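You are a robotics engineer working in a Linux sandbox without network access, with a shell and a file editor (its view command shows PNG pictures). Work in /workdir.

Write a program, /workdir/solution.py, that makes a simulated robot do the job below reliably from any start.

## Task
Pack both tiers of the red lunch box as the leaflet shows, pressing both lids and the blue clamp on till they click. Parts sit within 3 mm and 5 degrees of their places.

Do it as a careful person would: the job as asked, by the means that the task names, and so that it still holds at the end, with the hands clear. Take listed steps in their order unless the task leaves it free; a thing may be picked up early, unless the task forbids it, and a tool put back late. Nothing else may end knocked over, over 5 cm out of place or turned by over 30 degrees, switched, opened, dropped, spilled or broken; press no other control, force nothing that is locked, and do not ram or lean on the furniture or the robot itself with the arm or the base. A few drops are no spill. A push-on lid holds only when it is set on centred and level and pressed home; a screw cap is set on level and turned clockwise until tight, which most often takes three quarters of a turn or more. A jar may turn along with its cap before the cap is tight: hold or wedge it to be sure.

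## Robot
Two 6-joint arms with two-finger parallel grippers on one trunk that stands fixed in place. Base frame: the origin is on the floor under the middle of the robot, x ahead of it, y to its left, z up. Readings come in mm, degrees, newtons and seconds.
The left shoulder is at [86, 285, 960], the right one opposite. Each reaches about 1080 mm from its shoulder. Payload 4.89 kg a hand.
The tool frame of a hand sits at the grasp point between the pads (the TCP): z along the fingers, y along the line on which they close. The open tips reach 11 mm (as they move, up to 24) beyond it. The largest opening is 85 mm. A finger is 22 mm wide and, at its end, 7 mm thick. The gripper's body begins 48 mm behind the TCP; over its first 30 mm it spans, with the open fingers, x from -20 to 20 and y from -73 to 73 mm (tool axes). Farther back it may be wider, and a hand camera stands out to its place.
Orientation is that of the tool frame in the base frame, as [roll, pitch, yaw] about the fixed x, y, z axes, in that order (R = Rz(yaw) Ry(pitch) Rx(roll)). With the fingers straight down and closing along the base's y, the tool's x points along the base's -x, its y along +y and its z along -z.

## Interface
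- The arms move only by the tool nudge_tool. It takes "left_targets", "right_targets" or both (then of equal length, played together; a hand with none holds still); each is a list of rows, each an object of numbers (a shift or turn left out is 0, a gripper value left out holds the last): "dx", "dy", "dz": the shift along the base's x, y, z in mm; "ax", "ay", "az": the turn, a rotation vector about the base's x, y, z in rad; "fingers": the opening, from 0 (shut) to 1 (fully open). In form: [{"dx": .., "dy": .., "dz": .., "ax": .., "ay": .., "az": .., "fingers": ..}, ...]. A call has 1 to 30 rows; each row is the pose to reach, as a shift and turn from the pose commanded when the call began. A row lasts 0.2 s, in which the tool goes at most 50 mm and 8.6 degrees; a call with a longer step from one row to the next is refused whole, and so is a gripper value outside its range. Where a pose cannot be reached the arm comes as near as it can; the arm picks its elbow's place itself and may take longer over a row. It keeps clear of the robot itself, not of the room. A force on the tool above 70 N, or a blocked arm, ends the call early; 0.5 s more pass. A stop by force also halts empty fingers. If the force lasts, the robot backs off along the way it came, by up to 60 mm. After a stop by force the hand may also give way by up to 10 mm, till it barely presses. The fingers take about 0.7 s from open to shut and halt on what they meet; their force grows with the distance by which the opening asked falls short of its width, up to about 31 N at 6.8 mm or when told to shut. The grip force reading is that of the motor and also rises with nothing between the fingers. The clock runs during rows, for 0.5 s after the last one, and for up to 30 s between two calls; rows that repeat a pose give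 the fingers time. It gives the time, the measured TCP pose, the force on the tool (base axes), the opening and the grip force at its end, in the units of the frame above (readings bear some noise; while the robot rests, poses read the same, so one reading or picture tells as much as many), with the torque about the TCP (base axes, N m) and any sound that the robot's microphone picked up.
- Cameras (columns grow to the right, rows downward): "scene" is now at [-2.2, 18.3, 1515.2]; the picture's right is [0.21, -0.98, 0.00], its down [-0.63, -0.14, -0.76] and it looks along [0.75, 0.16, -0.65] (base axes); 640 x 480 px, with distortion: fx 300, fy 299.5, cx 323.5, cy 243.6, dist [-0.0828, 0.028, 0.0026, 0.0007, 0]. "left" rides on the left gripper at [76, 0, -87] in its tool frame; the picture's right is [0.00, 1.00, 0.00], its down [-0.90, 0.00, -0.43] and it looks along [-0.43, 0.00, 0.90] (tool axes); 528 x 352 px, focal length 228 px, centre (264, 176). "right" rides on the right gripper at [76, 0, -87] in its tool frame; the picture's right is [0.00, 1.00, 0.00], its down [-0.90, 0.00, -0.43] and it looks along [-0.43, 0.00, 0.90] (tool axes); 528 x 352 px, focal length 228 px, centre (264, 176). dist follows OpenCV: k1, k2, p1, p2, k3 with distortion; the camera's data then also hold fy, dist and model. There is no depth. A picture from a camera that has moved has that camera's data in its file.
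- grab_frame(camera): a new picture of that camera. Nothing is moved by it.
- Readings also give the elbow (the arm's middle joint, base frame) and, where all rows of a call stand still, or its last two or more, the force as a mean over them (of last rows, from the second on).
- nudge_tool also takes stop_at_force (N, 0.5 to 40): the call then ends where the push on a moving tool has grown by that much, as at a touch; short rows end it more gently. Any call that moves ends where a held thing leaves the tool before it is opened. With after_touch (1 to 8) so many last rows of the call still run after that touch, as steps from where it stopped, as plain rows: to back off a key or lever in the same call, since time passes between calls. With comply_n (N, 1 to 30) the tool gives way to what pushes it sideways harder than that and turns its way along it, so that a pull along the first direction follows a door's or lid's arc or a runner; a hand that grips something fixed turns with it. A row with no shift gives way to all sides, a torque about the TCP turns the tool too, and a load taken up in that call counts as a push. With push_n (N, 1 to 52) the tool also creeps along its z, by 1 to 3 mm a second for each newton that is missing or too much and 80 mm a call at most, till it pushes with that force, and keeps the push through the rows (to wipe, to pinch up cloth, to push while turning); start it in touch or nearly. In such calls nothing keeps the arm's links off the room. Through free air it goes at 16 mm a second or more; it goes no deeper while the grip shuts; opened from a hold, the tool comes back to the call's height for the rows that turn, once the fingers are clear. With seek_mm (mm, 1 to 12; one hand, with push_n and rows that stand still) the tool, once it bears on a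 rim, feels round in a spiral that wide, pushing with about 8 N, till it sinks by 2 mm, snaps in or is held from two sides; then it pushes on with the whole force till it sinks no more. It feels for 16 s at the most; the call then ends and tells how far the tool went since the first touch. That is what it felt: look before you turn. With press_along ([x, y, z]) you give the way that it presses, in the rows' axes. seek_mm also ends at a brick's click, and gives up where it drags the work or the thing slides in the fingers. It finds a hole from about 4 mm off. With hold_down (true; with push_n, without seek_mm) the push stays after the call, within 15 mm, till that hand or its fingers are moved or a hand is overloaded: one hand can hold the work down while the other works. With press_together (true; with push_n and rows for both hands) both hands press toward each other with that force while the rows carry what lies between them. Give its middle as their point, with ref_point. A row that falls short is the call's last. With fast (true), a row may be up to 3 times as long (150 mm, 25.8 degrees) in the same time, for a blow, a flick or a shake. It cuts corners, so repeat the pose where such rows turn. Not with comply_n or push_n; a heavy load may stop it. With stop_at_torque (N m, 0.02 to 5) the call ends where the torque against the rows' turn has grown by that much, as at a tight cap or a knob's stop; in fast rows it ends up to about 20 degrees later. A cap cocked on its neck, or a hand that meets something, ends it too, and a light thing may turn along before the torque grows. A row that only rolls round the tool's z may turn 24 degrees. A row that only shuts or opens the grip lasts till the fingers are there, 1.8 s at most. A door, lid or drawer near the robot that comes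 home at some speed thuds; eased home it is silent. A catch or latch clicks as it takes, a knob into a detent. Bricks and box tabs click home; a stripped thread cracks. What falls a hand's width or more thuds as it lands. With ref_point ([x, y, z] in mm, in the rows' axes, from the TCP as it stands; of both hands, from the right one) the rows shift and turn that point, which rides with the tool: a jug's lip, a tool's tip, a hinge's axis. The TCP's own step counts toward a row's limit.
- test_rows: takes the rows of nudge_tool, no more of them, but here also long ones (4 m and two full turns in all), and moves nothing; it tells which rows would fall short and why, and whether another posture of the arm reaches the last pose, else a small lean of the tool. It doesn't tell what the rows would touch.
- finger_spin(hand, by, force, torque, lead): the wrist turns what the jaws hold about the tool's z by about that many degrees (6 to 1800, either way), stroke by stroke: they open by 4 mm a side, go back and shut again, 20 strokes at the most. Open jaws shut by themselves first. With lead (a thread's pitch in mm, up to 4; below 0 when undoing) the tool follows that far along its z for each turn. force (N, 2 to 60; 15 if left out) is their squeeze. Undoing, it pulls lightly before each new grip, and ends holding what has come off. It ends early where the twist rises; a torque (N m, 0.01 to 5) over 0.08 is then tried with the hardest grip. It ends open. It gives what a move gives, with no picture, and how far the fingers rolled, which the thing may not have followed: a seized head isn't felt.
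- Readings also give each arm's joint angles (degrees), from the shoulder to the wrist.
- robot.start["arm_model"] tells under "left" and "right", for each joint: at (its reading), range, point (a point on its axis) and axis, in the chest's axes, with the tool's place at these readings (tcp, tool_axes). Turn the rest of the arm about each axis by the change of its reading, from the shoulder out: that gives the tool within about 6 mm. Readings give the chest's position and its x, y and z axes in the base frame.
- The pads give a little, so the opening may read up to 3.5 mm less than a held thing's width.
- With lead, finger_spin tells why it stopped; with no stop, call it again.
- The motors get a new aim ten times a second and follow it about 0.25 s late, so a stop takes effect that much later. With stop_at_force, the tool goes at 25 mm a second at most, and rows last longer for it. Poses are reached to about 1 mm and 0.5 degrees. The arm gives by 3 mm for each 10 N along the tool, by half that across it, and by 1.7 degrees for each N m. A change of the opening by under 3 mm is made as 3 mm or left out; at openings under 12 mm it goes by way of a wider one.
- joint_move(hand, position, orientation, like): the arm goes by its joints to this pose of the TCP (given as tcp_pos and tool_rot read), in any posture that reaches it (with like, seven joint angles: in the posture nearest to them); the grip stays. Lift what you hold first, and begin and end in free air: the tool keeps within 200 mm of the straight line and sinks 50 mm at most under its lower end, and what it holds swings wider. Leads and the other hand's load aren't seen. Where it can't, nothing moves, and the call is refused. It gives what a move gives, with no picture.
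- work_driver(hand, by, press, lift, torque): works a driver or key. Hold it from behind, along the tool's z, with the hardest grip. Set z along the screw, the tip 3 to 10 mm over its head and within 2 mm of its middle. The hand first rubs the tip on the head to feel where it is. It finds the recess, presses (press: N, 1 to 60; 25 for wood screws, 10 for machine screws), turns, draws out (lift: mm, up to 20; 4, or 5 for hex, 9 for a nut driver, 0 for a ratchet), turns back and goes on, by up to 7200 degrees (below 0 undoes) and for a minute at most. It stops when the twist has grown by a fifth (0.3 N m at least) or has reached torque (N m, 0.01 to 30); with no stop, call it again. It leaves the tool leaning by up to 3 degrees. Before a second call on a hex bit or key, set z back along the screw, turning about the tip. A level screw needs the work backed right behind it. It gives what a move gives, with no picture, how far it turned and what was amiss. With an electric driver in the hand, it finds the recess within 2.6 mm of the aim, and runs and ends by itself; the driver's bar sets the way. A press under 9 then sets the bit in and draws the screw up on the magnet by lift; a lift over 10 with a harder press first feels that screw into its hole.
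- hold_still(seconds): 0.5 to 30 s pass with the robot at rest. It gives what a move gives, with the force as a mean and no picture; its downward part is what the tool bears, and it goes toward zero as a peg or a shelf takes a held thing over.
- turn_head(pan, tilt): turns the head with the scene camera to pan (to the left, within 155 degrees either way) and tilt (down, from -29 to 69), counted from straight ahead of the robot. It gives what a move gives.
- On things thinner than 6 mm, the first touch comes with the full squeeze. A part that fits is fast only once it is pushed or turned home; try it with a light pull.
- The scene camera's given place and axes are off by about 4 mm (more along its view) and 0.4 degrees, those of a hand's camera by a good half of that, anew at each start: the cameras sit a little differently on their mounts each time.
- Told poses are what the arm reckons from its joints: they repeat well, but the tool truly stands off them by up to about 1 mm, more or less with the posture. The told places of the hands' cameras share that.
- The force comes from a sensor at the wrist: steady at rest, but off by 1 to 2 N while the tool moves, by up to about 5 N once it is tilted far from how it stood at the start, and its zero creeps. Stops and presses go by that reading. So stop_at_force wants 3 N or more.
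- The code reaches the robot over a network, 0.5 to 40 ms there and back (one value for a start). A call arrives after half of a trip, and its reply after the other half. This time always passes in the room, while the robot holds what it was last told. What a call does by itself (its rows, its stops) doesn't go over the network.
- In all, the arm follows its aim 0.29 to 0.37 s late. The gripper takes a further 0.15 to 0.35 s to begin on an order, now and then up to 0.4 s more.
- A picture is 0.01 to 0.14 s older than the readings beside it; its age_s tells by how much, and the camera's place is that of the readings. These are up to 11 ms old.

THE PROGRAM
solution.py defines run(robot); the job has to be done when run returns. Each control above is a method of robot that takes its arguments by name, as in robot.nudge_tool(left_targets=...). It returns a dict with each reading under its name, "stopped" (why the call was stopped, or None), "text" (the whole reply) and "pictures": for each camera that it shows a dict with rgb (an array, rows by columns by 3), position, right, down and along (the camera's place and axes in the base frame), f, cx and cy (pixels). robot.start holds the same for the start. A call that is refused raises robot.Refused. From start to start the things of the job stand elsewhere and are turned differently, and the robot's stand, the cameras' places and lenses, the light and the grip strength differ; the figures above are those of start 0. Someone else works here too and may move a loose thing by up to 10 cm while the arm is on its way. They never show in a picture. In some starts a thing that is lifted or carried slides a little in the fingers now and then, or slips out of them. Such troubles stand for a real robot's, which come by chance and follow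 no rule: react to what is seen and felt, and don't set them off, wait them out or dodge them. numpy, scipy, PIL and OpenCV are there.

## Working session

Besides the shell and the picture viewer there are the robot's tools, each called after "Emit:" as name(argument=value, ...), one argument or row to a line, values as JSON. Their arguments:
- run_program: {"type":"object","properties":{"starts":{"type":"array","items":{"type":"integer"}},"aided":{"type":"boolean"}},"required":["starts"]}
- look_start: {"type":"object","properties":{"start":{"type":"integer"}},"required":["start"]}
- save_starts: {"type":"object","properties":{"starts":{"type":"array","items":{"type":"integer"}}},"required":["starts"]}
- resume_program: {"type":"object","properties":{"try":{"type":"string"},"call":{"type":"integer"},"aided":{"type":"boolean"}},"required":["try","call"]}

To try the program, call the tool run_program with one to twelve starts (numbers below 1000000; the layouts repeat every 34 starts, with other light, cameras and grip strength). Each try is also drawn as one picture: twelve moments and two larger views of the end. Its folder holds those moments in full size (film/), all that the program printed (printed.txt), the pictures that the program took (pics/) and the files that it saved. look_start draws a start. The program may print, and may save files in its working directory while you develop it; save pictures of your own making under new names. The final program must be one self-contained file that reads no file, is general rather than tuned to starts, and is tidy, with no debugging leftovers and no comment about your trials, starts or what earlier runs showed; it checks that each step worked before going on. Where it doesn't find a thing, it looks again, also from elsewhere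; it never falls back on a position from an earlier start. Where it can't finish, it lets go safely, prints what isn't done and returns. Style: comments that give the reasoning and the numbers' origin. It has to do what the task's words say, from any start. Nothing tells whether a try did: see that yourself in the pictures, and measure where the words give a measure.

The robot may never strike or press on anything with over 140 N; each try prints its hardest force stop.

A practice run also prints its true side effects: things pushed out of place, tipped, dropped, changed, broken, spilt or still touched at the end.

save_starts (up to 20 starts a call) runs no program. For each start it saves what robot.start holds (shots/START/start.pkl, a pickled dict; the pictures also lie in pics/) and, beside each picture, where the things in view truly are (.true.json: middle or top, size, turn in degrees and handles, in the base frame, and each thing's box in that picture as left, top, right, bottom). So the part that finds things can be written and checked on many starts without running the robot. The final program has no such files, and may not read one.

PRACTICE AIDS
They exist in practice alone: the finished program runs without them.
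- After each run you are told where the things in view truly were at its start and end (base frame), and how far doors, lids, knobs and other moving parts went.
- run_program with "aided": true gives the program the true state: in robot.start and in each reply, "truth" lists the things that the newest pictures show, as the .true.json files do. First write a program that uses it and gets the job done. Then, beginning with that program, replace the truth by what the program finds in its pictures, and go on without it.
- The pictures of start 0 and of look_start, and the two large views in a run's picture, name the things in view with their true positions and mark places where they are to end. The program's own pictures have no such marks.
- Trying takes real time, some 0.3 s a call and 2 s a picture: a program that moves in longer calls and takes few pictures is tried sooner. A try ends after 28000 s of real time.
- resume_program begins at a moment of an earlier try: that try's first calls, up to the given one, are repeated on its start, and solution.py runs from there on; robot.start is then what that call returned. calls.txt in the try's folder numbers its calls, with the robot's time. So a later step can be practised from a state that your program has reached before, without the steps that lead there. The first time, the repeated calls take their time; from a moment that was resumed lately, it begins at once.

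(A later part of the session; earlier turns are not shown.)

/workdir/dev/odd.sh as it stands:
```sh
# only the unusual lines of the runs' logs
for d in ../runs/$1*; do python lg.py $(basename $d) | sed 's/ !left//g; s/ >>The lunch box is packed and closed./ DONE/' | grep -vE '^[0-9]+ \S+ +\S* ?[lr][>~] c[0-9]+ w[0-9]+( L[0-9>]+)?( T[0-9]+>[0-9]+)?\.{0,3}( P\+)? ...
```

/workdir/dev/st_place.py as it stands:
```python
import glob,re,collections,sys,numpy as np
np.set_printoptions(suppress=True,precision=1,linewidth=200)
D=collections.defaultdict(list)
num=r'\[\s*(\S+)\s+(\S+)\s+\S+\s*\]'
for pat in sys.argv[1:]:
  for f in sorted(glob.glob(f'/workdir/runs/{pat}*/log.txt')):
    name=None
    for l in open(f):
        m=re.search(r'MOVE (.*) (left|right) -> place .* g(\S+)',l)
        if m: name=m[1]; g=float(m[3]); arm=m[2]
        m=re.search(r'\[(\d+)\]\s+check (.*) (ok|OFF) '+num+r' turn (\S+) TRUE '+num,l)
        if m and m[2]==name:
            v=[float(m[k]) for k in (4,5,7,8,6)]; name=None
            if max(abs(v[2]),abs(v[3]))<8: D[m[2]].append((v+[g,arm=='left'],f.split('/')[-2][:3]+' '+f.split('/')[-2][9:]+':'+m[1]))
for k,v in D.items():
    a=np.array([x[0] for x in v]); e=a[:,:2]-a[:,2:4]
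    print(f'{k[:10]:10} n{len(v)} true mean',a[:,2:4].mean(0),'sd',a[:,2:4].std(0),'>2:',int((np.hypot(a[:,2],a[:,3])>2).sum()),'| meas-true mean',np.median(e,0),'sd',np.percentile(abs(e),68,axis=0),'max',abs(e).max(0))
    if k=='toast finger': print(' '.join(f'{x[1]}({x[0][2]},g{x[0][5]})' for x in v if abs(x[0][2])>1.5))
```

Emit:
run_program(
  starts=[182,183,184,185,186,187,188,189,190,191,192,210],
  aided=true,
)

```text
start 182: the program ran to its end; ended at 2224 s after 1149 calls; force stops 0; side effects: none; picture: runs/048_start182/film.png
truly, at the start (base frame, mm): lunch box middle [907.0, 82.0, 753.0], turned -1.0 degrees; box divider middle [627.0, 255.0, 747.0], turned 127.0 degrees; side dish tier middle [799.0, 245.0, 753.0], turned -15.0 degrees; rice roll middle [918.0, -279.0, 757.0], turned 4.0 degrees; rice roll middle [706.0, -319.0, 757.0], turned -20.0 degrees; rice roll middle [661.0, 20.0, 745.0], turned -32.0 degrees; sesame toast finger middle [633.0, -272.0, 752.0], turned -99.0 degrees; sesame toast finger middle [627.0, -391.0, 740.0], turned -113.0 degrees; salad cup middle [648.0, -63.0, 755.0], turned 73.0 degrees; stew cup middle [890.0, -118.0, 755.0], turned -152.0 degrees; omelette slice middle [758.0, -387.0, 742.0], turned -94.0 degrees; omelette slice middle [685.0, 132.0, 742.0], turned 7.0 degrees; small sausage middle [957.0, -181.0, 739.0], turned -174.0 degrees; small sausage middle [744.0, -77.0, 751.0], turned 125.0 degrees; cherry tomato middle [769.0, 3.0, 741.0], turned -93.0 degrees; cherry tomato middle [831.0, -12.0, 741.0], turned -114.0 degrees
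truly, at the end (base frame, mm): lunch box middle [819.0, 102.0, 753.0], turned -2.0 degrees; side dish tier middle [820.0, 102.0, 808.0], turned -2.0 degrees; sealing lid middle [819.0, 102.0, 781.0], turned 178.0 degrees; lunch box lid middle [820.0, 102.0, 836.0], turned -2.0 degrees; lid clamp middle [819.0, 102.0, 803.0], turned 178.0 degrees
[1148] >> The lunch box is packed and closed.

start 183: the program ran to its end; ended at 2120 s after 1165 calls; force stops 0; side effects: none; picture: runs/048_start183/film.png
truly, at the start (base frame, mm): lunch box middle [769.0, 115.0, 753.0], turned -82.0 degrees; box divider middle [644.0, 154.0, 747.0], turned 175.0 degrees; side dish tier middle [818.0, 294.0, 753.0], turned 0.0 degrees; rice roll middle [620.0, -204.0, 757.0], turned 70.0 degrees; rice roll middle [656.0, 12.0, 745.0], turned -46.0 degrees; rice roll middle [596.0, -273.0, 746.0], turned 7.0 degrees; sesame toast finger middle [790.0, -240.0, 752.0], turned -148.0 degrees; sesame toast finger middle [605.0, -365.0, 745.0], turned -83.0 degrees; salad cup middle [944.0, -254.0, 749.0], turned -145.0 degrees; stew cup middle [845.0, -330.0, 755.0], turned -42.0 degrees; omelette slice middle [705.0, -241.0, 754.0], turned 163.0 degrees; omelette slice middle [968.0, -89.0, 742.0], turned -108.0 degrees; small sausage middle [842.0, -198.0, 751.0], turned 84.0 degrees; small sausage middle [948.0, -177.0, 739.0], turned -70.0 degrees; cherry tomato middle [700.0, -170.0, 753.0], turned -38.0 degrees; cherry tomato middle [691.0, -388.0, 741.0], turned 63.0 degrees
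truly, at the end (base frame, mm): lunch box middle [770.0, 114.0, 753.0], turned -83.0 degrees; side dish tier middle [771.0, 113.0, 808.0], turned -83.0 degrees; sealing lid middle [770.0, 114.0, 781.0], turned 97.0 degrees; lunch box lid middle [771.0, 113.0, 836.0], turned -83.0 degrees; lid clamp middle [770.0, 114.0, 803.0], turned -83.0 degrees
[1164] >> The lunch box is packed and closed.

start 184: the program ran to its end; ended at 1955 s after 1011 calls; force stops 0; side effects: none; picture: runs/048_start184/film.png
truly, at the start (base frame, mm): lunch box middle [796.0, -106.0, 753.0], turned -95.0 degrees; box divider middle [683.0, -69.0, 747.0], turned 153.0 degrees; side dish tier middle [761.0, 112.0, 753.0], turned 9.0 degrees; rice roll middle [675.0, -218.0, 750.0], turned 19.0 degrees; rice roll middle [863.0, -248.0, 757.0], turned 176.0 degrees; rice roll middle [615.0, -602.0, 745.0], turned 159.0 degrees; sesame toast finger middle [613.0, -343.0, 752.0], turned 110.0 degrees; sesame toast finger middle [903.0, -537.0, 752.0], turned -55.0 degrees; salad cup middle [574.0, -253.0, 743.0], turned 158.0 degrees; stew cup middle [659.0, -467.0, 755.0], turned -78.0 degrees; omelette slice middle [915.0, -141.0, 742.0], turned -163.0 degrees; omelette slice middle [588.0, -453.0, 742.0], turned -127.0 degrees; small sausage middle [986.0, -146.0, 739.0], turned -90.0 degrees; small sausage middle [854.0, -483.0, 751.0], turned 131.0 degrees; cherry tomato middle [803.0, -460.0, 753.0], turned 103.0 degrees; cherry tomato middle [780.0, -371.0, 753.0], turned 149.0 degrees
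truly, at the end (base frame, mm): lunch box middle [776.0, -45.0, 753.0], turned -94.0 degrees; side dish tier middle [775.0, -45.0, 808.0], turned 86.0 degrees; sealing lid middle [776.0, -45.0, 781.0], turned -94.0 degrees; lunch box lid middle [775.0, -45.0, 836.0], turned 86.0 degrees; lid clamp middle [776.0, -45.0, 803.0], turned 86.0 degrees
[1009] >> The lunch box is packed and closed.

start 185: the program ran to its end; ended at 2440 s after 1294 calls; force stops 0; side effects: none; picture: runs/048_start185/film.png
truly, at the start (base frame, mm): lunch box middle [890.0, 227.0, 753.0], turned -171.0 degrees; box divider middle [719.0, 231.0, 747.0], turned -63.0 degrees; side dish tier middle [719.0, 372.0, 753.0], turned 176.0 degrees; rice roll middle [861.0, 65.0, 757.0], turned -155.0 degrees; rice roll middle [693.0, -145.0, 757.0], turned 39.0 degrees; rice roll middle [749.0, -284.0, 745.0], turned -167.0 degrees; sesame toast finger middle [600.0, -98.0, 747.0], turned 39.0 degrees; sesame toast finger middle [822.0, -132.0, 752.0], turned -110.0 degrees; salad cup middle [968.0, -99.0, 743.0], turned 65.0 degrees; stew cup middle [907.0, -198.0, 755.0], turned -117.0 degrees; omelette slice middle [734.0, 61.0, 754.0], turned 144.0 degrees; omelette slice middle [592.0, 252.0, 742.0], turned 73.0 degrees; small sausage middle [901.0, -24.0, 751.0], turned 165.0 degrees; small sausage middle [803.0, -61.0, 751.0], turned 137.0 degrees; cherry tomato middle [965.0, 36.0, 741.0], turned -158.0 degrees; cherry tomato middle [586.0, -213.0, 741.0], turned 62.0 degrees
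truly, at the end (base frame, mm): lunch box middle [871.0, 217.0, 753.0], turned -111.0 degrees; side dish tier middle [871.0, 218.0, 808.0], turned -112.0 degrees; sealing lid middle [871.0, 217.0, 781.0], turned 68.0 degrees; lunch box lid middle [871.0, 218.0, 836.0], turned -112.0 degrees; lid clamp middle [871.0, 217.0, 803.0], turned -112.0 degrees
[1293] >> The lunch box is packed and closed.

start 186: the program ran to its end; ended at 2082 s after 1085 calls; force stops 0; side effects: none; picture: runs/048_start186/film.png
truly, at the start (base frame, mm): lunch box middle [730.0, 121.0, 753.0], turned 0.0 degrees; box divider middle [611.0, 276.0, 747.0], turned 176.0 degrees; side dish tier middle [781.0, 283.0, 753.0], turned 2.0 degrees; rice roll middle [707.0, -358.0, 749.0], turned 17.0 degrees; rice roll middle [736.0, 23.0, 746.0], turned -96.0 degrees; rice roll middle [803.0, -359.0, 745.0], turned 71.0 degrees; sesame toast finger middle [876.0, -241.0, 752.0], turned 86.0 degrees; sesame toast finger middle [713.0, -76.0, 752.0], turned -109.0 degrees; salad cup middle [959.0, -63.0, 751.0], turned -67.0 degrees; stew cup middle [907.0, 43.0, 743.0], turned -96.0 degrees; omelette slice middle [616.0, -178.0, 748.0], turned 127.0 degrees; omelette slice middle [677.0, 9.0, 740.0], turned 160.0 degrees; small sausage middle [630.0, -374.0, 739.0], turned 145.0 degrees; small sausage middle [794.0, -278.0, 751.0], turned 114.0 degrees; cherry tomato middle [585.0, 50.0, 741.0], turned -101.0 degrees; cherry tomato middle [931.0, -202.0, 753.0], turned 103.0 degrees
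truly, at the end (base frame, mm): lunch box middle [731.0, 122.0, 753.0], turned 0.0 degrees; side dish tier middle [731.0, 123.0, 808.0], turned 0.0 degrees; sealing lid middle [731.0, 122.0, 781.0], turned 180.0 degrees; lunch box lid middle [731.0, 123.0, 836.0], turned -180.0 degrees; lid clamp middle [731.0, 122.0, 803.0], turned 0.0 degrees
[1084] >> The lunch box is packed and closed.

start 187: the program ran to its end; ended at 2144 s after 1079 calls; force stops 0; side effects: none; picture: runs/048_start187/film.png
truly, at the start (base frame, mm): lunch box middle [777.0, 116.0, 753.0], turned -94.0 degrees; box divider middle [648.0, 129.0, 747.0], turned -88.0 degrees; side dish tier middle [800.0, 280.0, 753.0], turned 0.0 degrees; rice roll middle [803.0, -153.0, 757.0], turned -134.0 degrees; rice roll middle [635.0, 21.0, 745.0], turned -154.0 degrees; rice roll middle [667.0, -402.0, 745.0], turned 57.0 degrees; sesame toast finger middle [600.0, -173.0, 747.0], turned 84.0 degrees; sesame toast finger middle [886.0, -337.0, 752.0], turned 23.0 degrees; salad cup middle [935.0, -253.0, 751.0], turned -25.0 degrees; stew cup middle [604.0, -257.0, 750.0], turned 80.0 degrees; omelette slice middle [879.0, 56.0, 742.0], turned -88.0 degrees; omelette slice middle [836.0, -227.0, 754.0], turned -72.0 degrees; small sausage middle [690.0, -237.0, 751.0], turned 113.0 degrees; small sausage middle [968.0, -32.0, 739.0], turned -137.0 degrees; cherry tomato middle [713.0, -318.0, 753.0], turned 90.0 degrees; cherry tomato middle [798.0, -391.0, 741.0], turned -40.0 degrees
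truly, at the end (base frame, mm): lunch box middle [777.0, 115.0, 753.0], turned -94.0 degrees; side dish tier middle [776.0, 115.0, 808.0], turned -94.0 degrees; sealing lid middle [777.0, 115.0, 781.0], turned -94.0 degrees; lunch box lid middle [776.0, 115.0, 836.0], turned 86.0 degrees; lid clamp middle [777.0, 115.0, 803.0], turned 86.0 degrees
[1078] >> The lunch box is packed and closed.

start 188: the program ran to its end; ended at 2048 s after 1064 calls; force stops 0; side effects: none; picture: runs/048_start188/film.png
truly, at the start (base frame, mm): lunch box middle [774.0, 40.0, 753.0], turned -4.0 degrees; box divider middle [642.0, 145.0, 747.0], turned 99.0 degrees; side dish tier middle [858.0, 245.0, 753.0], turned 86.0 degrees; rice roll middle [851.0, -250.0, 757.0], turned -67.0 degrees; rice roll middle [613.0, -126.0, 757.0], turned -131.0 degrees; rice roll middle [616.0, 66.0, 745.0], turned 92.0 degrees; sesame toast finger middle [616.0, -21.0, 746.0], turned 14.0 degrees; sesame toast finger middle [684.0, -252.0, 752.0], turned -63.0 degrees; salad cup middle [903.0, -111.0, 755.0], turned 152.0 degrees; stew cup middle [927.0, -209.0, 750.0], turned 172.0 degrees; omelette slice middle [757.0, -222.0, 754.0], turned 152.0 degrees; omelette slice middle [914.0, 33.0, 742.0], turned -9.0 degrees; small sausage middle [891.0, -317.0, 751.0], turned 164.0 degrees; small sausage middle [672.0, -339.0, 751.0], turned -143.0 degrees; cherry tomato middle [750.0, -100.0, 753.0], turned -103.0 degrees; cherry tomato middle [934.0, -260.0, 741.0], turned -98.0 degrees
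truly, at the end (base frame, mm): lunch box middle [776.0, 39.0, 753.0], turned -5.0 degrees; side dish tier middle [776.0, 38.0, 808.0], turned -5.0 degrees; sealing lid middle [776.0, 39.0, 781.0], turned -5.0 degrees; lunch box lid middle [776.0, 38.0, 836.0], turned -5.0 degrees; lid clamp middle [776.0, 39.0, 803.0], turned -5.0 degrees
[1063] >> The lunch box is packed and closed.

start 189: the program ran to its end; ended at 1783 s after 938 calls; force stops 0; side effects: none; picture: runs/048_start189/film.png
truly, at the start (base frame, mm): lunch box middle [779.0, -7.0, 753.0], turned -93.0 degrees; box divider middle [610.0, 55.0, 747.0], turned 161.0 degrees; side dish tier middle [798.0, 195.0, 753.0], turned 10.0 degrees; rice roll middle [749.0, -252.0, 757.0], turned -159.0 degrees; rice roll middle [624.0, -328.0, 757.0], turned 21.0 degrees; rice roll middle [889.0, -369.0, 757.0], turned -78.0 degrees; sesame toast finger middle [643.0, -492.0, 740.0], turned 179.0 degrees; sesame toast finger middle [779.0, -488.0, 740.0], turned -52.0 degrees; salad cup middle [970.0, -297.0, 743.0], turned 83.0 degrees; stew cup middle [671.0, -423.0, 755.0], turned -23.0 degrees; omelette slice middle [757.0, -313.0, 754.0], turned 175.0 degrees; omelette slice middle [921.0, -28.0, 742.0], turned -54.0 degrees; small sausage middle [967.0, -123.0, 739.0], turned -70.0 degrees; small sausage middle [912.0, 45.0, 739.0], turned 160.0 degrees; cherry tomato middle [886.0, -425.0, 753.0], turned 13.0 degrees; cherry tomato middle [589.0, -223.0, 741.0], turned 104.0 degrees
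truly, at the end (base frame, mm): lunch box middle [779.0, -8.0, 753.0], turned -94.0 degrees; side dish tier middle [779.0, -8.0, 808.0], turned -94.0 degrees; sealing lid middle [779.0, -8.0, 781.0], turned -94.0 degrees; lunch box lid middle [779.0, -8.0, 836.0], turned -94.0 degrees; lid clamp middle [779.0, -8.0, 803.0], turned 86.0 degrees
[937] >> The lunch box is packed and closed.

start 190: the program ran to its end; ended at 1974 s after 979 calls; force stops 0; side effects: none; picture: runs/048_start190/film.png
truly, at the start (base frame, mm): lunch box middle [770.0, 140.0, 753.0], turned -95.0 degrees; box divider middle [667.0, 197.0, 747.0], turned -2.0 degrees; side dish tier middle [795.0, 345.0, 753.0], turned 2.0 degrees; rice roll middle [958.0, -130.0, 745.0], turned -178.0 degrees; rice roll middle [645.0, -278.0, 757.0], turned -30.0 degrees; rice roll middle [748.0, -315.0, 752.0], turned -178.0 degrees; sesame toast finger middle [946.0, -200.0, 747.0], turned -123.0 degrees; sesame toast finger middle [887.0, -261.0, 752.0], turned -77.0 degrees; salad cup middle [960.0, -18.0, 743.0], turned -139.0 degrees; stew cup middle [891.0, -131.0, 755.0], turned -138.0 degrees; omelette slice middle [941.0, 139.0, 742.0], turned 53.0 degrees; omelette slice middle [865.0, 128.0, 742.0], turned 87.0 degrees; small sausage middle [601.0, 120.0, 739.0], turned 175.0 degrees; small sausage middle [716.0, -153.0, 751.0], turned 112.0 degrees; cherry tomato middle [749.0, -236.0, 753.0], turned -168.0 degrees; cherry tomato middle [765.0, 16.0, 753.0], turned -66.0 degrees
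truly, at the end (base frame, mm): lunch box middle [770.0, 140.0, 753.0], turned -94.0 degrees; side dish tier middle [769.0, 140.0, 808.0], turned -94.0 degrees; sealing lid middle [770.0, 140.0, 781.0], turned 86.0 degrees; lunch box lid middle [769.0, 140.0, 836.0], turned 86.0 degrees; lid clamp middle [770.0, 140.0, 803.0], turned -94.0 degrees
[978] >> The lunch box is packed and closed.

start 191: the program ran to its end; ended at 1879 s after 990 calls; force stops 0; side effects: none; picture: runs/048_start191/film.png
truly, at the start (base frame, mm): lunch box middle [769.0, 190.0, 753.0], turned 3.0 degrees; box divider middle [617.0, 217.0, 747.0], turned -47.0 degrees; side dish tier middle [809.0, 341.0, 753.0], turned -12.0 degrees; rice roll middle [787.0, 51.0, 745.0], turned 63.0 degrees; rice roll middle [636.0, 65.0, 745.0], turned -164.0 degrees; rice roll middle [816.0, -20.0, 757.0], turned -75.0 degrees; sesame toast finger middle [719.0, -201.0, 752.0], turned 48.0 degrees; sesame toast finger middle [602.0, -319.0, 740.0], turned -19.0 degrees; salad cup middle [950.0, -44.0, 743.0], turned -45.0 degrees; stew cup middle [775.0, -322.0, 743.0], turned 163.0 degrees; omelette slice middle [936.0, -126.0, 750.0], turned -153.0 degrees; omelette slice middle [593.0, 118.0, 742.0], turned -176.0 degrees; small sausage middle [963.0, 29.0, 739.0], turned -139.0 degrees; small sausage middle [703.0, 58.0, 739.0], turned 177.0 degrees; cherry tomato middle [586.0, -213.0, 741.0], turned -78.0 degrees; cherry tomato middle [583.0, -84.0, 741.0], turned -31.0 degrees
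truly, at the end (base frame, mm): lunch box middle [771.0, 190.0, 753.0], turned 4.0 degrees; side dish tier middle [771.0, 189.0, 808.0], turned 4.0 degrees; sealing lid middle [771.0, 190.0, 781.0], turned -176.0 degrees; lunch box lid middle [771.0, 189.0, 836.0], turned 4.0 degrees; lid clamp middle [771.0, 190.0, 803.0], turned 5.0 degrees
[989] >> The lunch box is packed and closed.

start 192: the program ran to its end; ended at 2681 s after 1388 calls; force stops 0; side effects: none; picture: runs/048_start192/film.png
truly, at the start (base frame, mm): lunch box middle [787.0, 93.0, 753.0], turned -81.0 degrees; box divider middle [673.0, 133.0, 747.0], turned -15.0 degrees; side dish tier middle [849.0, 302.0, 753.0], turned -104.0 degrees; rice roll middle [665.0, -12.0, 751.0], turned 8.0 degrees; rice roll middle [726.0, -225.0, 757.0], turned 143.0 degrees; rice roll middle [612.0, -274.0, 745.0], turned 141.0 degrees; sesame toast finger middle [798.0, -71.0, 752.0], turned 20.0 degrees; sesame toast finger middle [781.0, -403.0, 740.0], turned 141.0 degrees; salad cup middle [603.0, 76.0, 743.0], turned 89.0 degrees; stew cup middle [915.0, 69.0, 743.0], turned -145.0 degrees; omelette slice middle [879.0, -371.0, 748.0], turned 75.0 degrees; omelette slice middle [822.0, -346.0, 754.0], turned -13.0 degrees; small sausage middle [856.0, -68.0, 751.0], turned -123.0 degrees; small sausage middle [839.0, -254.0, 751.0], turned -19.0 degrees; cherry tomato middle [740.0, -92.0, 753.0], turned -177.0 degrees; cherry tomato middle [951.0, -295.0, 753.0], turned -141.0 degrees
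truly, at the end (base frame, mm): lunch box middle [787.0, 91.0, 753.0], turned -81.0 degrees; side dish tier middle [787.0, 91.0, 808.0], turned 99.0 degrees; sealing lid middle [787.0, 91.0, 781.0], turned 99.0 degrees; lunch box lid middle [787.0, 91.0, 836.0], turned 99.0 degrees; lid clamp middle [787.0, 91.0, 803.0], turned -82.0 degrees
[1387] >> The lunch box is packed and closed.

start 210: the program ran to its end; ended at 2024 s after 1063 calls; force stops 0; side effects: none; picture: runs/048_start210/film.png
truly, at the start (base frame, mm): lunch box middle [758.0, 35.0, 753.0], turned -96.0 degrees; box divider middle [759.0, 321.0, 747.0], turned 44.0 degrees; side dish tier middle [771.0, 198.0, 753.0], turned 1.0 degrees; rice roll middle [886.0, 16.0, 745.0], turned -40.0 degrees; rice roll middle [699.0, -316.0, 757.0], turned 107.0 degrees; rice roll middle [868.0, -65.0, 752.0], turned 159.0 degrees; sesame toast finger middle [633.0, -41.0, 740.0], turned -62.0 degrees; sesame toast finger middle [601.0, -407.0, 741.0], turned -148.0 degrees; salad cup middle [646.0, -123.0, 755.0], turned 15.0 degrees; stew cup middle [784.0, -386.0, 755.0], turned -36.0 degrees; omelette slice middle [596.0, -216.0, 742.0], turned 64.0 degrees; omelette slice middle [627.0, 155.0, 742.0], turned 105.0 degrees; small sausage middle [857.0, -442.0, 739.0], turned -29.0 degrees; small sausage middle [970.0, -275.0, 739.0], turned -92.0 degrees; cherry tomato middle [900.0, -383.0, 753.0], turned -93.0 degrees; broccoli floret middle [848.0, -133.0, 754.0], turned 155.0 degrees
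truly, at the end (base frame, mm): lunch box middle [759.0, 33.0, 753.0], turned -96.0 degrees; side dish tier middle [759.0, 33.0, 808.0], turned 84.0 degrees; sealing lid middle [759.0, 33.0, 781.0], turned -96.0 degrees; lunch box lid middle [759.0, 33.0, 836.0], turned -95.0 degrees; lid clamp middle [759.0, 33.0, 803.0], turned 85.0 degrees
[1062] >> The lunch box is packed and closed.
```

```bash
cd /workdir/dev; grep -h "UNEXPECTED\|DRAG\|SHOVE" ../runs/048*/log.txt | head; for d in ../runs/048*; do grep " mem " $d/log.txt | tail -1; done | tr '\n' ' '; echo; bash odd.sh 048 | grep -v "^END\|DONE$" | grep "==\|>>" | sed 's/the held thing left the too*l*//; s/was stopped in row//' | cut -c1-150 | head -70; python st_place.py 048 | tail -15
```

```text
[44]    mem 409 [44]    mem 406 [44]    mem 407 [44]    mem 404 [44]    mem 401 [44]    mem 404 [44]    mem 410 [44]    mem 405 [44]    mem 402 [44]    mem 402 [44]    mem 407 [44]    mem 407 
== 048_start182
1098 clamp l> >>the clamp does not sit in the hand as it should.
== 048_start183
68 divid l>........ >>the divider does not go in.
457 white l>... P- >>the white lid does not go in.
== 048_start184
== 048_start185
663 omele l> >>the left arm  7 (left hand):  >>The omelette slice is not where it was; looking for it.
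817 sausa l> >>the sausage has gone from under the hand. >>The sausage is not where it was; looking for it.
846 sausa l> >>the left arm  5 (left hand): 
== 048_start186
== 048_start187
== 048_start188
828 tomat l> >>the tomato has slipped out of the hand.
== 048_start189
333 sausa r~ L20>20 >>the right arm  21 (right hand): the held thing left the t
== 048_start190
802 tomat l> OFF toma[-0.6 2. -0.1]t0.0 (-0.6,2.,t0) >>the tomato cannot be gripped. OFF toma[-0.1 2. -0.1]t0.0 (-0.6,2.,t0) >>the tomato cannot be gr
== 048_start191
== 048_start192
68 divid l> >>the left arm  10 (left hand): 
351 rice  l> ok (0.7,0.,t0) >>The toast finger is not where it was; looking for it.
701 omele r> L10>10 ! thud stopped in ro >>the right arm  13 (right hand): the held thing left the t >>The omelette slice is not where it was; looking
1109 brocc l> ok OFF stew[ 2.2 -0.7 0.1]t0.3 (1.3,-1.3,t0) OFF stew[ 1.9 -0.8 -0. ]t0.0 (1.3,-1.3,t0) >>the stew cup cannot be gripped. OFF stew[ 1.9 
== 048_start210
836 tomat r> L10>10 >>the tomato has slipped out of the hand.
divider    n12 true mean [ 0.2 -0.1] sd [0.3 0.6] >2: 0 | meas-true mean [-0.   0.2] sd [0.2 0.5] max [0.5 1.9]
rice roll  n37 true mean [0.  0.1] sd [0.8 0.5] >2: 1 | meas-true mean [ 0.  -0.1] sd [0.4 0.4] max [1.2 0.8]
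toast fing n25 true mean [-0.2 -0.1] sd [1.  0.6] >2: 0 | meas-true mean [0.  0.1] sd [0.6 0.6] max [1.6 1. ]
048 182:464(-1.6,g2.1) 048 186:407(-1.6,g0.6) 048 191:280(-1.7,g1.0)
salad cup  n13 true mean [ 0.  -0.2] sd [0.9 0.5] >2: 1 | meas-true mean [-0.2  0.4] sd [0.4 0.5] max [0.8 1. ]
stew cup   n13 true mean [-0.1 -0.1] sd [0.7 0.6] >2: 0 | meas-true mean [ 0.  -0.2] sd [0.5 0.4] max [1.  1.6]
omelette s n27 true mean [-0.  -0.3] sd [0.5 0.8] >2: 2 | meas-true mean [0.  0.1] sd [0.4 0.4] max [1.5 0.9]
sausage    n26 true mean [ 0.1 -0.2] sd [0.6 0.8] >2: 0 | meas-true mean [-0.1  0. ] sd [0.5 0.5] max [0.9 1.1]
tomato     n25 true mean [-0.   0.1] sd [0.7 0.9] >2: 3 | meas-true mean [0.  0.1] sd [0.5 0.7] max [1.2 1.1]
```

```bash
cd /workdir/runs; awk -F'[][]' '($2>=68 && $2<=200) || ($2>=457 && $2<=560)' 048_start183/log.txt | cut -c1-165 | head -48
```

```text
[68]   locate divider r15 True at [643.8 154.8 747.1] s0.85 moved 1.1 err [-0.2  0.8  0.1] yaw -0.3 tilt 0/0 
[68] MOVE divider left -> place c0.0 g0.0 w3 lean 0>0 tilt 0>0
[75]   close w2.9 True 2.8/21.9 
[79]   in hand s0.74 shift [-0.6  0.  -0.4] turn [-0.2  0.2 -0.1] opening 2.8 err [-0.4  1.2  0.1] yaw 0.8 tilt 0/0
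[79]   follow lunch box s0.78 moved [ 0.  -0.3 -0. ] -0.01 err [-0.6  0.5 -0. ] yaw -0.3 tilt 0/0
[91]   feel at [-0.1 -0.3  0.1] above 31.6 lever [63.1  9.5] F 3.9 -> [-0.2 -0.9 -0. ]
[103]   feel at [ 0.5 -0.7  0.1] above 31.2 lever [25.8 27. ] F 5.3 -> [ 0.1 -1.3 -0.1]
[106]   in hand s0.72 shift [ 0.2 -0.  -0.3] turn [-0.1  0.2  0.1] opening 2.8 err [0.2 0.9 0.3] yaw 0.7 tilt 0/1
[117]   feel at [ 0.  -0.7 -0.4] above 31.1 lever [ 28.7 -95.7] F 3.3 -> [ 0.2 -1.3  0. ]
[129]   feel at [ 0.1 -2.   0.1] above 32.5 lever [-33.8  28.4] F 5.8 -> [ 0.2 -1.2 -0. ]
[141]   feel at [ 0.3 -1.3  0.1] above 32.1 lever [-43.9   1. ] F 5.4 -> [ 0.1 -1.2 -0.8]
[144]   in hand s0.72 shift [ 0.2 -0.  -0.3] turn [-0.1  0.2  0.1] opening 2.8 err [-0.1  0.4  0.4] yaw 0.7 tilt 0/0
[155]   feel at [ 0.7 -1.6 -1. ] above 31.7 lever [ 62.3 -16.9] F 4.3 -> [ 0.3 -1.1 -0.7]
[167]   feel at [ 0.3 -0.9 -0.5] above 31.2 lever [ 41.7 -59.6] F 3.4 -> [ 0.3 -1.4 -0.6]
[179]   feel at [ 0.8 -1.5 -0.9] above 31.2 lever [ 84.2 -32.2] F 3.9 -> [ 0.5 -0.2 -0.6]
[181] >> Trying again: the divider does not go in.
[184]   let go at bottom 0.4 F [ 1.1  0.3 -0.8] opening 2.8>18.9
[194]   locate divider r15 True at [664.6 407.9 747.1] s0.83 moved 0.5 err [-0.4 -0.1  0.1] yaw 0.3 tilt 0/0 
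[194] MOVE divider left -> place c0.0 g0.0 w3 lean 0>0 tilt 0>0
[457]   locate white lid r15 True at [800.  546.7 740.5] s0.69 moved 7.7 (no truth) 
[457] MOVE white lid left -> place c0.0 g0.0 w6 lean 0>0 tilt 0>0
[464]   close w6.0 True 5.9/25.4 
[473]   in hand s0.54 shift [ 0.1 -0.3 -0.3] turn [0.  0.  0.3] opening 5.9 (no truth)
[473]   follow lunch box s0.73 moved [-0.8  0.9 -0. ] -0.13 err [-0.2  0.7 -0.1] yaw -0.5 tilt 0/0
[485]   feel at [-0.2 -0.2  0.1] above 3.7 lever [-85.6 -40.4] F 3.8 -> [ 0.4  0.4 -0.1]
[497]   feel at [-0.2  0.6 -0.1] above 3.9 lever [-105.6   -6. ] F 3.4 -> [1.  0.  0.2]
[500]   in hand s0.53 shift [-0. -0. -0.] turn [ 0.   0.3 -0. ] opening 5.9 (no truth)
[512]   feel at [0.3 0.4 0.3] above 3.4 lever [-105.4  -11.7] F 5.4 -> [1.5 0.  0. ]
[530]   press from 1.9: False 1.5/3N/0.1 1.5/5N/0.1 1.5/9N/0.1 1.5/13N/0.2 1.3/17N/0.1 1.3/20N/0.1 1.3/24N/0.1 1.2/28N/0.2 1.3/32N/0.2 1.0/35N/0.2 1.4/-0N/0.2
[531] >> Trying again: the white lid does not go in.
[534]   let go at bottom 1.1 F [0.1 0.7 0.5] opening 5.9>22.0
[546]   locate white lid r15 True at [713.8 483.9 740.5] s0.76 moved 7.2 (no truth) 
[546] MOVE white lid left -> place c0.0 g0.0 w6 lean 0>0 tilt 0>0
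[554]   close w6.0 True 5.9/25.9 
```

```bash
cd /workdir/src && wc -l *.py; cat a_geometry.py; sed -n 1,52p b_shapes.py; sed -n 76,165p b_shapes.py; awk 'length>120{c[FILENAME]++} END{for(f in c) print f, c[f]}' *.py; python -m pyflakes ../solution.py 2>&1 | head -5
```

```text
   157 a_geometry.py
   181 b_shapes.py
   359 c_vision.py
   484 d_table.py
   342 e_arm.py
   291 f_plan.py
   555 g_job.py
  2369 total
"""Pack the two-tier lunch box as its leaflet shows.

The hand cameras survey the table and a 3-D model of every part is fitted to the
edges in their pictures.  Each part is then looked at closely, gripped, measured
again in the hand, set into its place and measured there.  A part that lies on its
side, or that no single arm can take to its place, is first set down upright on a
free spot.  Lengths are in mm, angles in degrees, forces in N; a pose is a 4 x 4
matrix in the base frame.
"""
import collections
import copy
import functools
import itertools

import cv2
import numpy as np
from numpy.linalg import inv as inverse
from scipy import ndimage
from scipy.spatial import ConvexHull, cKDTree
from scipy.spatial.transform import Rotation

X, Y, Z = np.eye(3)
TABLE = 730.0       # the table's height; each arm's readings are tied to it by a touch


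class Trouble(Exception):
    """Something that keeps the job from being finished."""


class Mishap(Exception):
    """Something that spoils one move; a fresh look and another try may mend it."""


# ------------------------------------------------------------------ geometry

def pose(place=(0, 0, 0), axes=np.eye(3)):
    matrix = np.eye(4)
    matrix[:3, :3], matrix[:3, 3] = axes, place
    return matrix


def turn(vector):
    """Rotation matrix of a rotation vector in degrees."""
    return cv2.Rodrigues(np.radians(np.asarray(vector, float)))[0]


def turn_vector(axes):
    return Rotation.from_matrix(axes).as_rotvec(degrees=True)


def moved(matrix, points):
    return points @ matrix[:3, :3].T + matrix[:3, 3]


def shifted(matrix, shift):
    return pose(matrix[:3, 3] + shift, matrix[:3, :3])


def unit(vector):
    return vector / np.maximum(np.linalg.norm(vector, axis=-1, keepdims=True), 1e-9)


def length(vector):
    return float(np.linalg.norm(vector))


def angle(a, b):
    return float(np.degrees(np.arccos(np.clip(a @ b, -1, 1))))


def heading(vector):
    return float(np.degrees(np.arctan2(vector[1], vector[0])))


def turn_onto(a, b):
    """The shortest rotation that takes direction a to direction b."""
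    axis = np.cross(a, b)
    if length(axis) < 1e-6:
        axis = np.cross(a, X if abs(a[0]) < 0.9 else Y)
    return turn(unit(axis) * angle(a, b))


def block(xs, ys, zs):
    return np.array(list(itertools.product(xs, ys, zs)), float)


def rounded(long, wide, radius, z, steps=4, x=0):
    """The corners of a level rectangle with rounded corners, anticlockwise."""
    points = []
    for k, (sx, sy) in enumerate(((1, 1), (-1, 1), (-1, -1), (1, -1))):
        for a in np.radians(np.linspace(90 * k, 90 * k + 90, steps)):
            points.append((x + sx * (long / 2 - radius) + radius * np.cos(a),
                           sy * (wide / 2 - radius) + radius * np.sin(a), z))
    return np.array(points)


def slab(long, wide, radius, low, high, x=0):
    return np.vstack([rounded(long, wide, radius, z, x=x) for z in (low, high)])


def lathed(profile, steps=20):
    """Points of a body of revolution about z; the profile lists (radius, z)."""
    around = np.linspace(0, 2 * np.pi, steps, endpoint=False)
    return np.array([(r * np.cos(a), r * np.sin(a), z) for r, z in profile for a in around])


def wall(thick, low, high):
    """The 172 x 104 wall of a box part, as convex pieces."""
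    rings = [rounded(172 - 2 * t, 104 - 2 * t, 12 - t, z, 3) for t in (0, thick) for z in (low, high)]
    return [np.array([ring[k] for ring in rings for k in (i - 1, i)]) for i in range(12)]


def edge_rows(a, b, normal, other, inner, spacing):
    """Samples of the edge a-b: place, direction, the two faces' normals, and
    whether it also shows when both faces are in view."""
    count = max(1, round(length(b - a) / spacing))
    places = a + np.outer((np.arange(count) + 0.5) / count, b - a)
    return np.hstack([places, np.tile(np.r_[unit(b - a), normal, other, inner], (count, 1))])


def hull_edges(points, spacing):
    hull = ConvexHull(points)
    rows = []
    for i, (face, neighbours) in enumerate(zip(hull.simplices, hull.neighbors)):
        for k, j in enumerate(neighbours):
            normal, other = hull.equations[[i, j], :3]
            bend = angle(normal, other)
            if j > i and bend > 1:
                rows.append(edge_rows(*points[np.delete(face, k)], normal, other, bend > 70, spacing))
    return np.vstack(rows)


def loop_edges(loop, spacing, facing=None):
    """Samples of a line drawn on a surface that faces one way, or else outward."""
    rows = []
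    for a, b in zip(loop, np.roll(loop, 1, 0)):
        normal = unit((a + b) / 2 - loop.mean(0)) if facing is None else facing
        rows.append(edge_rows(a, b, normal, normal, True, spacing))
    return np.vstack(rows)


def skin(points, spacing):
    """Points all over the hull of these points, each with its normal."""
    hull = ConvexHull(points)
    rows = []
    for face, plane in zip(hull.simplices, hull.equations):
        corners = points[face]
        n = int(np.linalg.norm(corners - np.roll(corners, 1, 0), axis=1).max() / spacing) + 1
        i, j = np.triu_indices(n + 1)
        places = np.c_[i, j - i, n - j] @ corners / n
        rows.append(np.hstack([places, np.tile(plane[:3], (len(places), 1))]))
    rows = np.vstack(rows)
    return rows[np.unique(np.floor(rows[:, :3] / spacing + 0.37), axis=0, return_index=True)[1]]


def hull_planes(points):
    return np.unique(ConvexHull(points).equations.round(3), axis=0)


# -------------------------------------------------------------------- shapes

class Shape:
    """A rigid part: convex solids, and the edges that a camera can see of them.

    The solids are given standing on z = 0 with their length along x; the part's own
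    frame sits in their middle.  `outline` replaces the solids where their edges
    would not be the visible ones, and `lines` adds loops as (points, facing).
    """

    def __init__(self, name, colour, solids, outline=None, lines=(), form='flat'):
        self.name, self.colour, self.form = name, colour, form
        corners = np.vstack(solids)
        self.half = np.ptp(corners, axis=0) / 2
        middle = Z * self.half[2]
        self.radius = np.linalg.norm(corners - middle, axis=1).max()
        self.corners = (corners - middle)[ConvexHull(corners).vertices]
        self.outline = [points - middle for points in outline or solids]
        self.planes = [hull_planes(points - middle) for points in solids]
        spacing = float(np.clip(self.radius / 20, 1.5, 6))
        self.edges = np.vstack([hull_edges(points, spacing) for points in self.outline]
                               + [loop_edges(loop - middle, spacing, facing) for loop, facing in lines])
        self.skin = np.vstack([skin(points - middle, 2 if self.radius < 150 else 5) for points in solids])
        self.sparse = self.skin[np.random.default_rng(0).permutation(len(self.skin))[:150]]


def lying(points, height):
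    """Lays a body that was built along z down along x, its axis at this height."""
    return points[:, ::-1] + Z * height


def cushion(size, radius):
    """A block with all edges rounded."""
    fan = unit(np.array([v for v in itertools.product((0, 1), repeat=3) if any(v)], float))
    octant = np.array(size) / 2 - radius + radius * fan
    return np.vstack([octant * signs for signs in block(*[(-1, 1)] * 3)]) + Z * size[2] / 2


def arc(radius, height, start):
    """The profile of a squashed ball, from this latitude up."""
    return [(radius * np.cos(a), height / 2 * (1 + np.sin(a))) for a in np.radians(np.arange(start, 83, 16.4))]


def roll_section(x, inset=0.0):
    """A section through a rice roll: a superellipse, 32.4 wide and 30.8 high with the grains."""
    around = np.linspace(0, 2 * np.pi, 24, endpoint=False)
    y, z = (np.sign(value) * np.abs(value) ** 0.76 for value in (np.cos(around), np.sin(around)))
    return np.c_[np.full(24, x), (16.2 - inset) * y, 15.4 + (15.4 - inset) * z]


CLAMP = Shape('clamp', 'blue',
              [block((-55.5, 55.5), (-14, 14), (92.5, 95)), block((-25, 25), (-4, 4), (95, 115))]
              + [block((53.5 * s, 55.5 * s), (-14, 14), (0, 92.5)) for s in (-1, 1)])
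ROLL = Shape('rice roll', 'rice',
             [np.vstack([roll_section(s * x, inset) for s in (-1, 1) for x, inset in ((21, 0), (26, 3.9))])],
             lines=[(roll_section(x), None) for x in (-8.7, 8.7)], form='long')
TOAST = Shape('toast finger', 'toast', [block((-26, 26), (-11.4, 11.4), (0, 19.4))], form='long')
OMELETTE = Shape('omelette slice', 'yellow', [cushion((40.3, 20.3, 24.2), 5)], form='long')
SAUSAGE = Shape('sausage', 'sausage',
                [lying(lathed([(r, s * x) for r, x in ((8.8, 14.2), (7.6, 18), (4.8, 20.9), (1.5, 22))
                               for s in (-1, 1)], 16), 8.8)], form='long')
SALAD, STEW = cup('salad cup', 'salad'), cup('stew cup', 'orange')
TOMATO = Shape('tomato', 'tomato', [lathed(arc(11.9, 22, -82))], form='round')
BROCCOLI = Shape('broccoli', 'green', [lathed([(6.3, 0), (11, 9.7)] + arc(11.9, 24.4, 0))], form='round')
BOARD = Shape('board', 'wood', [slab(320, 310, 15, 0, 12)], outline=[slab(320, 310, 15, 11.8, 12)])
# An A3 sheet that leans back by 30 degrees, toward +y.
LEAFLET = Shape('leaflet', 'white',
                [block((-210, 210), (0, 1), (-148.5, 148.5)) @ turn(X * 30) + Z * 129])

# All rolls are strewn with black sesame in the same pattern, and all toast with white.
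SESAME = {shape: np.array([(x, y, shape.half[2]) for x, y in seeds]) for shape, seeds in (
    (ROLL, ((-19.6, -5.6), (-18.2, 5.8), (-16.2, -3.2), (-11.8, 3.2), (11.6, 4.4), (13, 1.8), (16.8, 2.6),
            (18, -5), (18.8, 4.6))),
    (TOAST, ((-22.8, -0.2), (-21, -8.2), (-20.6, 6.2), (-17.8, -1.6), (-14.2, 2), (-13.6, 6.6), (-12.6, -8.2),
             (-9.8, -1.2), (-9.2, 4.6), (-4.8, -2), (-2.2, 7.4), (0.6, 3), (2.4, -5.8), (6.2, 1.4), (8.6, -8.2),
             (12.6, -1), (13.2, -7), (15.4, 9), (16.4, -3), (18, 5.6), (21.6, -7.2), (22.2, 2.2))))}

# Ranges of hue, saturation and brightness, in a picture that is balanced on the
# grey table and scaled so that the table's brightness is 1.
COLOURS = {
    'table': ((-60, 300), (0, 0.13), (0.5, 1.35)),
    'white': ((-60, 300), (0, 0.2), (1.17, 9)),
    'black': ((-60, 300), (0, 0.45), (0, 0.42)),
    'red': ((-12, 10), (0.45, 1), (0.2, 9)),
    'tomato': ((-8, 10), (0.5, 1), (0.28, 9)),
    'sausage': ((7.5, 19), (0.35, 0.78), (0.45, 9)),
    'orange': ((10, 31), (0.55, 1), (0.3, 9)),
    'wood': ((27, 44), (0.2, 0.62), (0.4, 9)),
    'yellow': ((38, 52), (0.56, 1), (0.5, 9)),
    'green': ((70, 160), (0.22, 1), (0.12, 9)),
    'blue': ((205, 245), (0.28, 1), (0.12, 9)),
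}
# Colours that may be taken for one another.
LOOK_ALIKES = ({'red', 'tomato', 'sausage', 'orange'}, {'orange', 'toast', 'yellow', 'salad'},
               {'green', 'salad'}, {'white', 'black', 'rice'}, {'rice', 'salad'})


class Thing:
    """One thing on the table: a shape and where it is believed to be."""

    def __init__(self, shape, place):
        self.shape, self.pose = shape, place
        self.score = 0.0     # how well the pictures bear the pose out, 0 to 1
        self.packed = shape is BOX      # whether it goes along with the box
        self.level = TABLE              # the height of its bottom, if it is packed
        self.origin = None              # where it was last picked up
        self.mishaps = 0                # how often moving it went wrong
        self.unseen = False             # whether the last look before gripping it failed

    @property
    def middle(self):
        return self.pose[:3, 3]

    @property
    def tilt(self):
        return angle(self.pose[:3, 2], Z)

    def corners(self):
        return moved(self.pose, self.shape.corners)

    def cloud(self):
        return moved(self.pose, self.shape.skin[:, :3])

    def inset(self, points):
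        """How far the points lie within its footprint, a rectangle with rounded corners."""
        radius = min(15, *self.shape.half[:2])
        beyond = np.abs(moved(inverse(self.pose), points)[..., :2]) - self.shape.half[:2] + radius
        return radius - np.linalg.norm(np.maximum(beyond, 0), axis=-1)

    def covers(self, points):
        return self.inset(points) > 0


# ------------------------------------------------------------------- gripper

def tip_reach(opening):
    """How far the tips reach beyond the TCP: they swing on links of 57.5 mm."""
    return np.sqrt(57.5 ** 2 - (opening / 2 - 5.7) ** 2) - 33


g_job.py 6
f_plan.py 8
d_table.py 5
python3.13: No module named pyflakes
```

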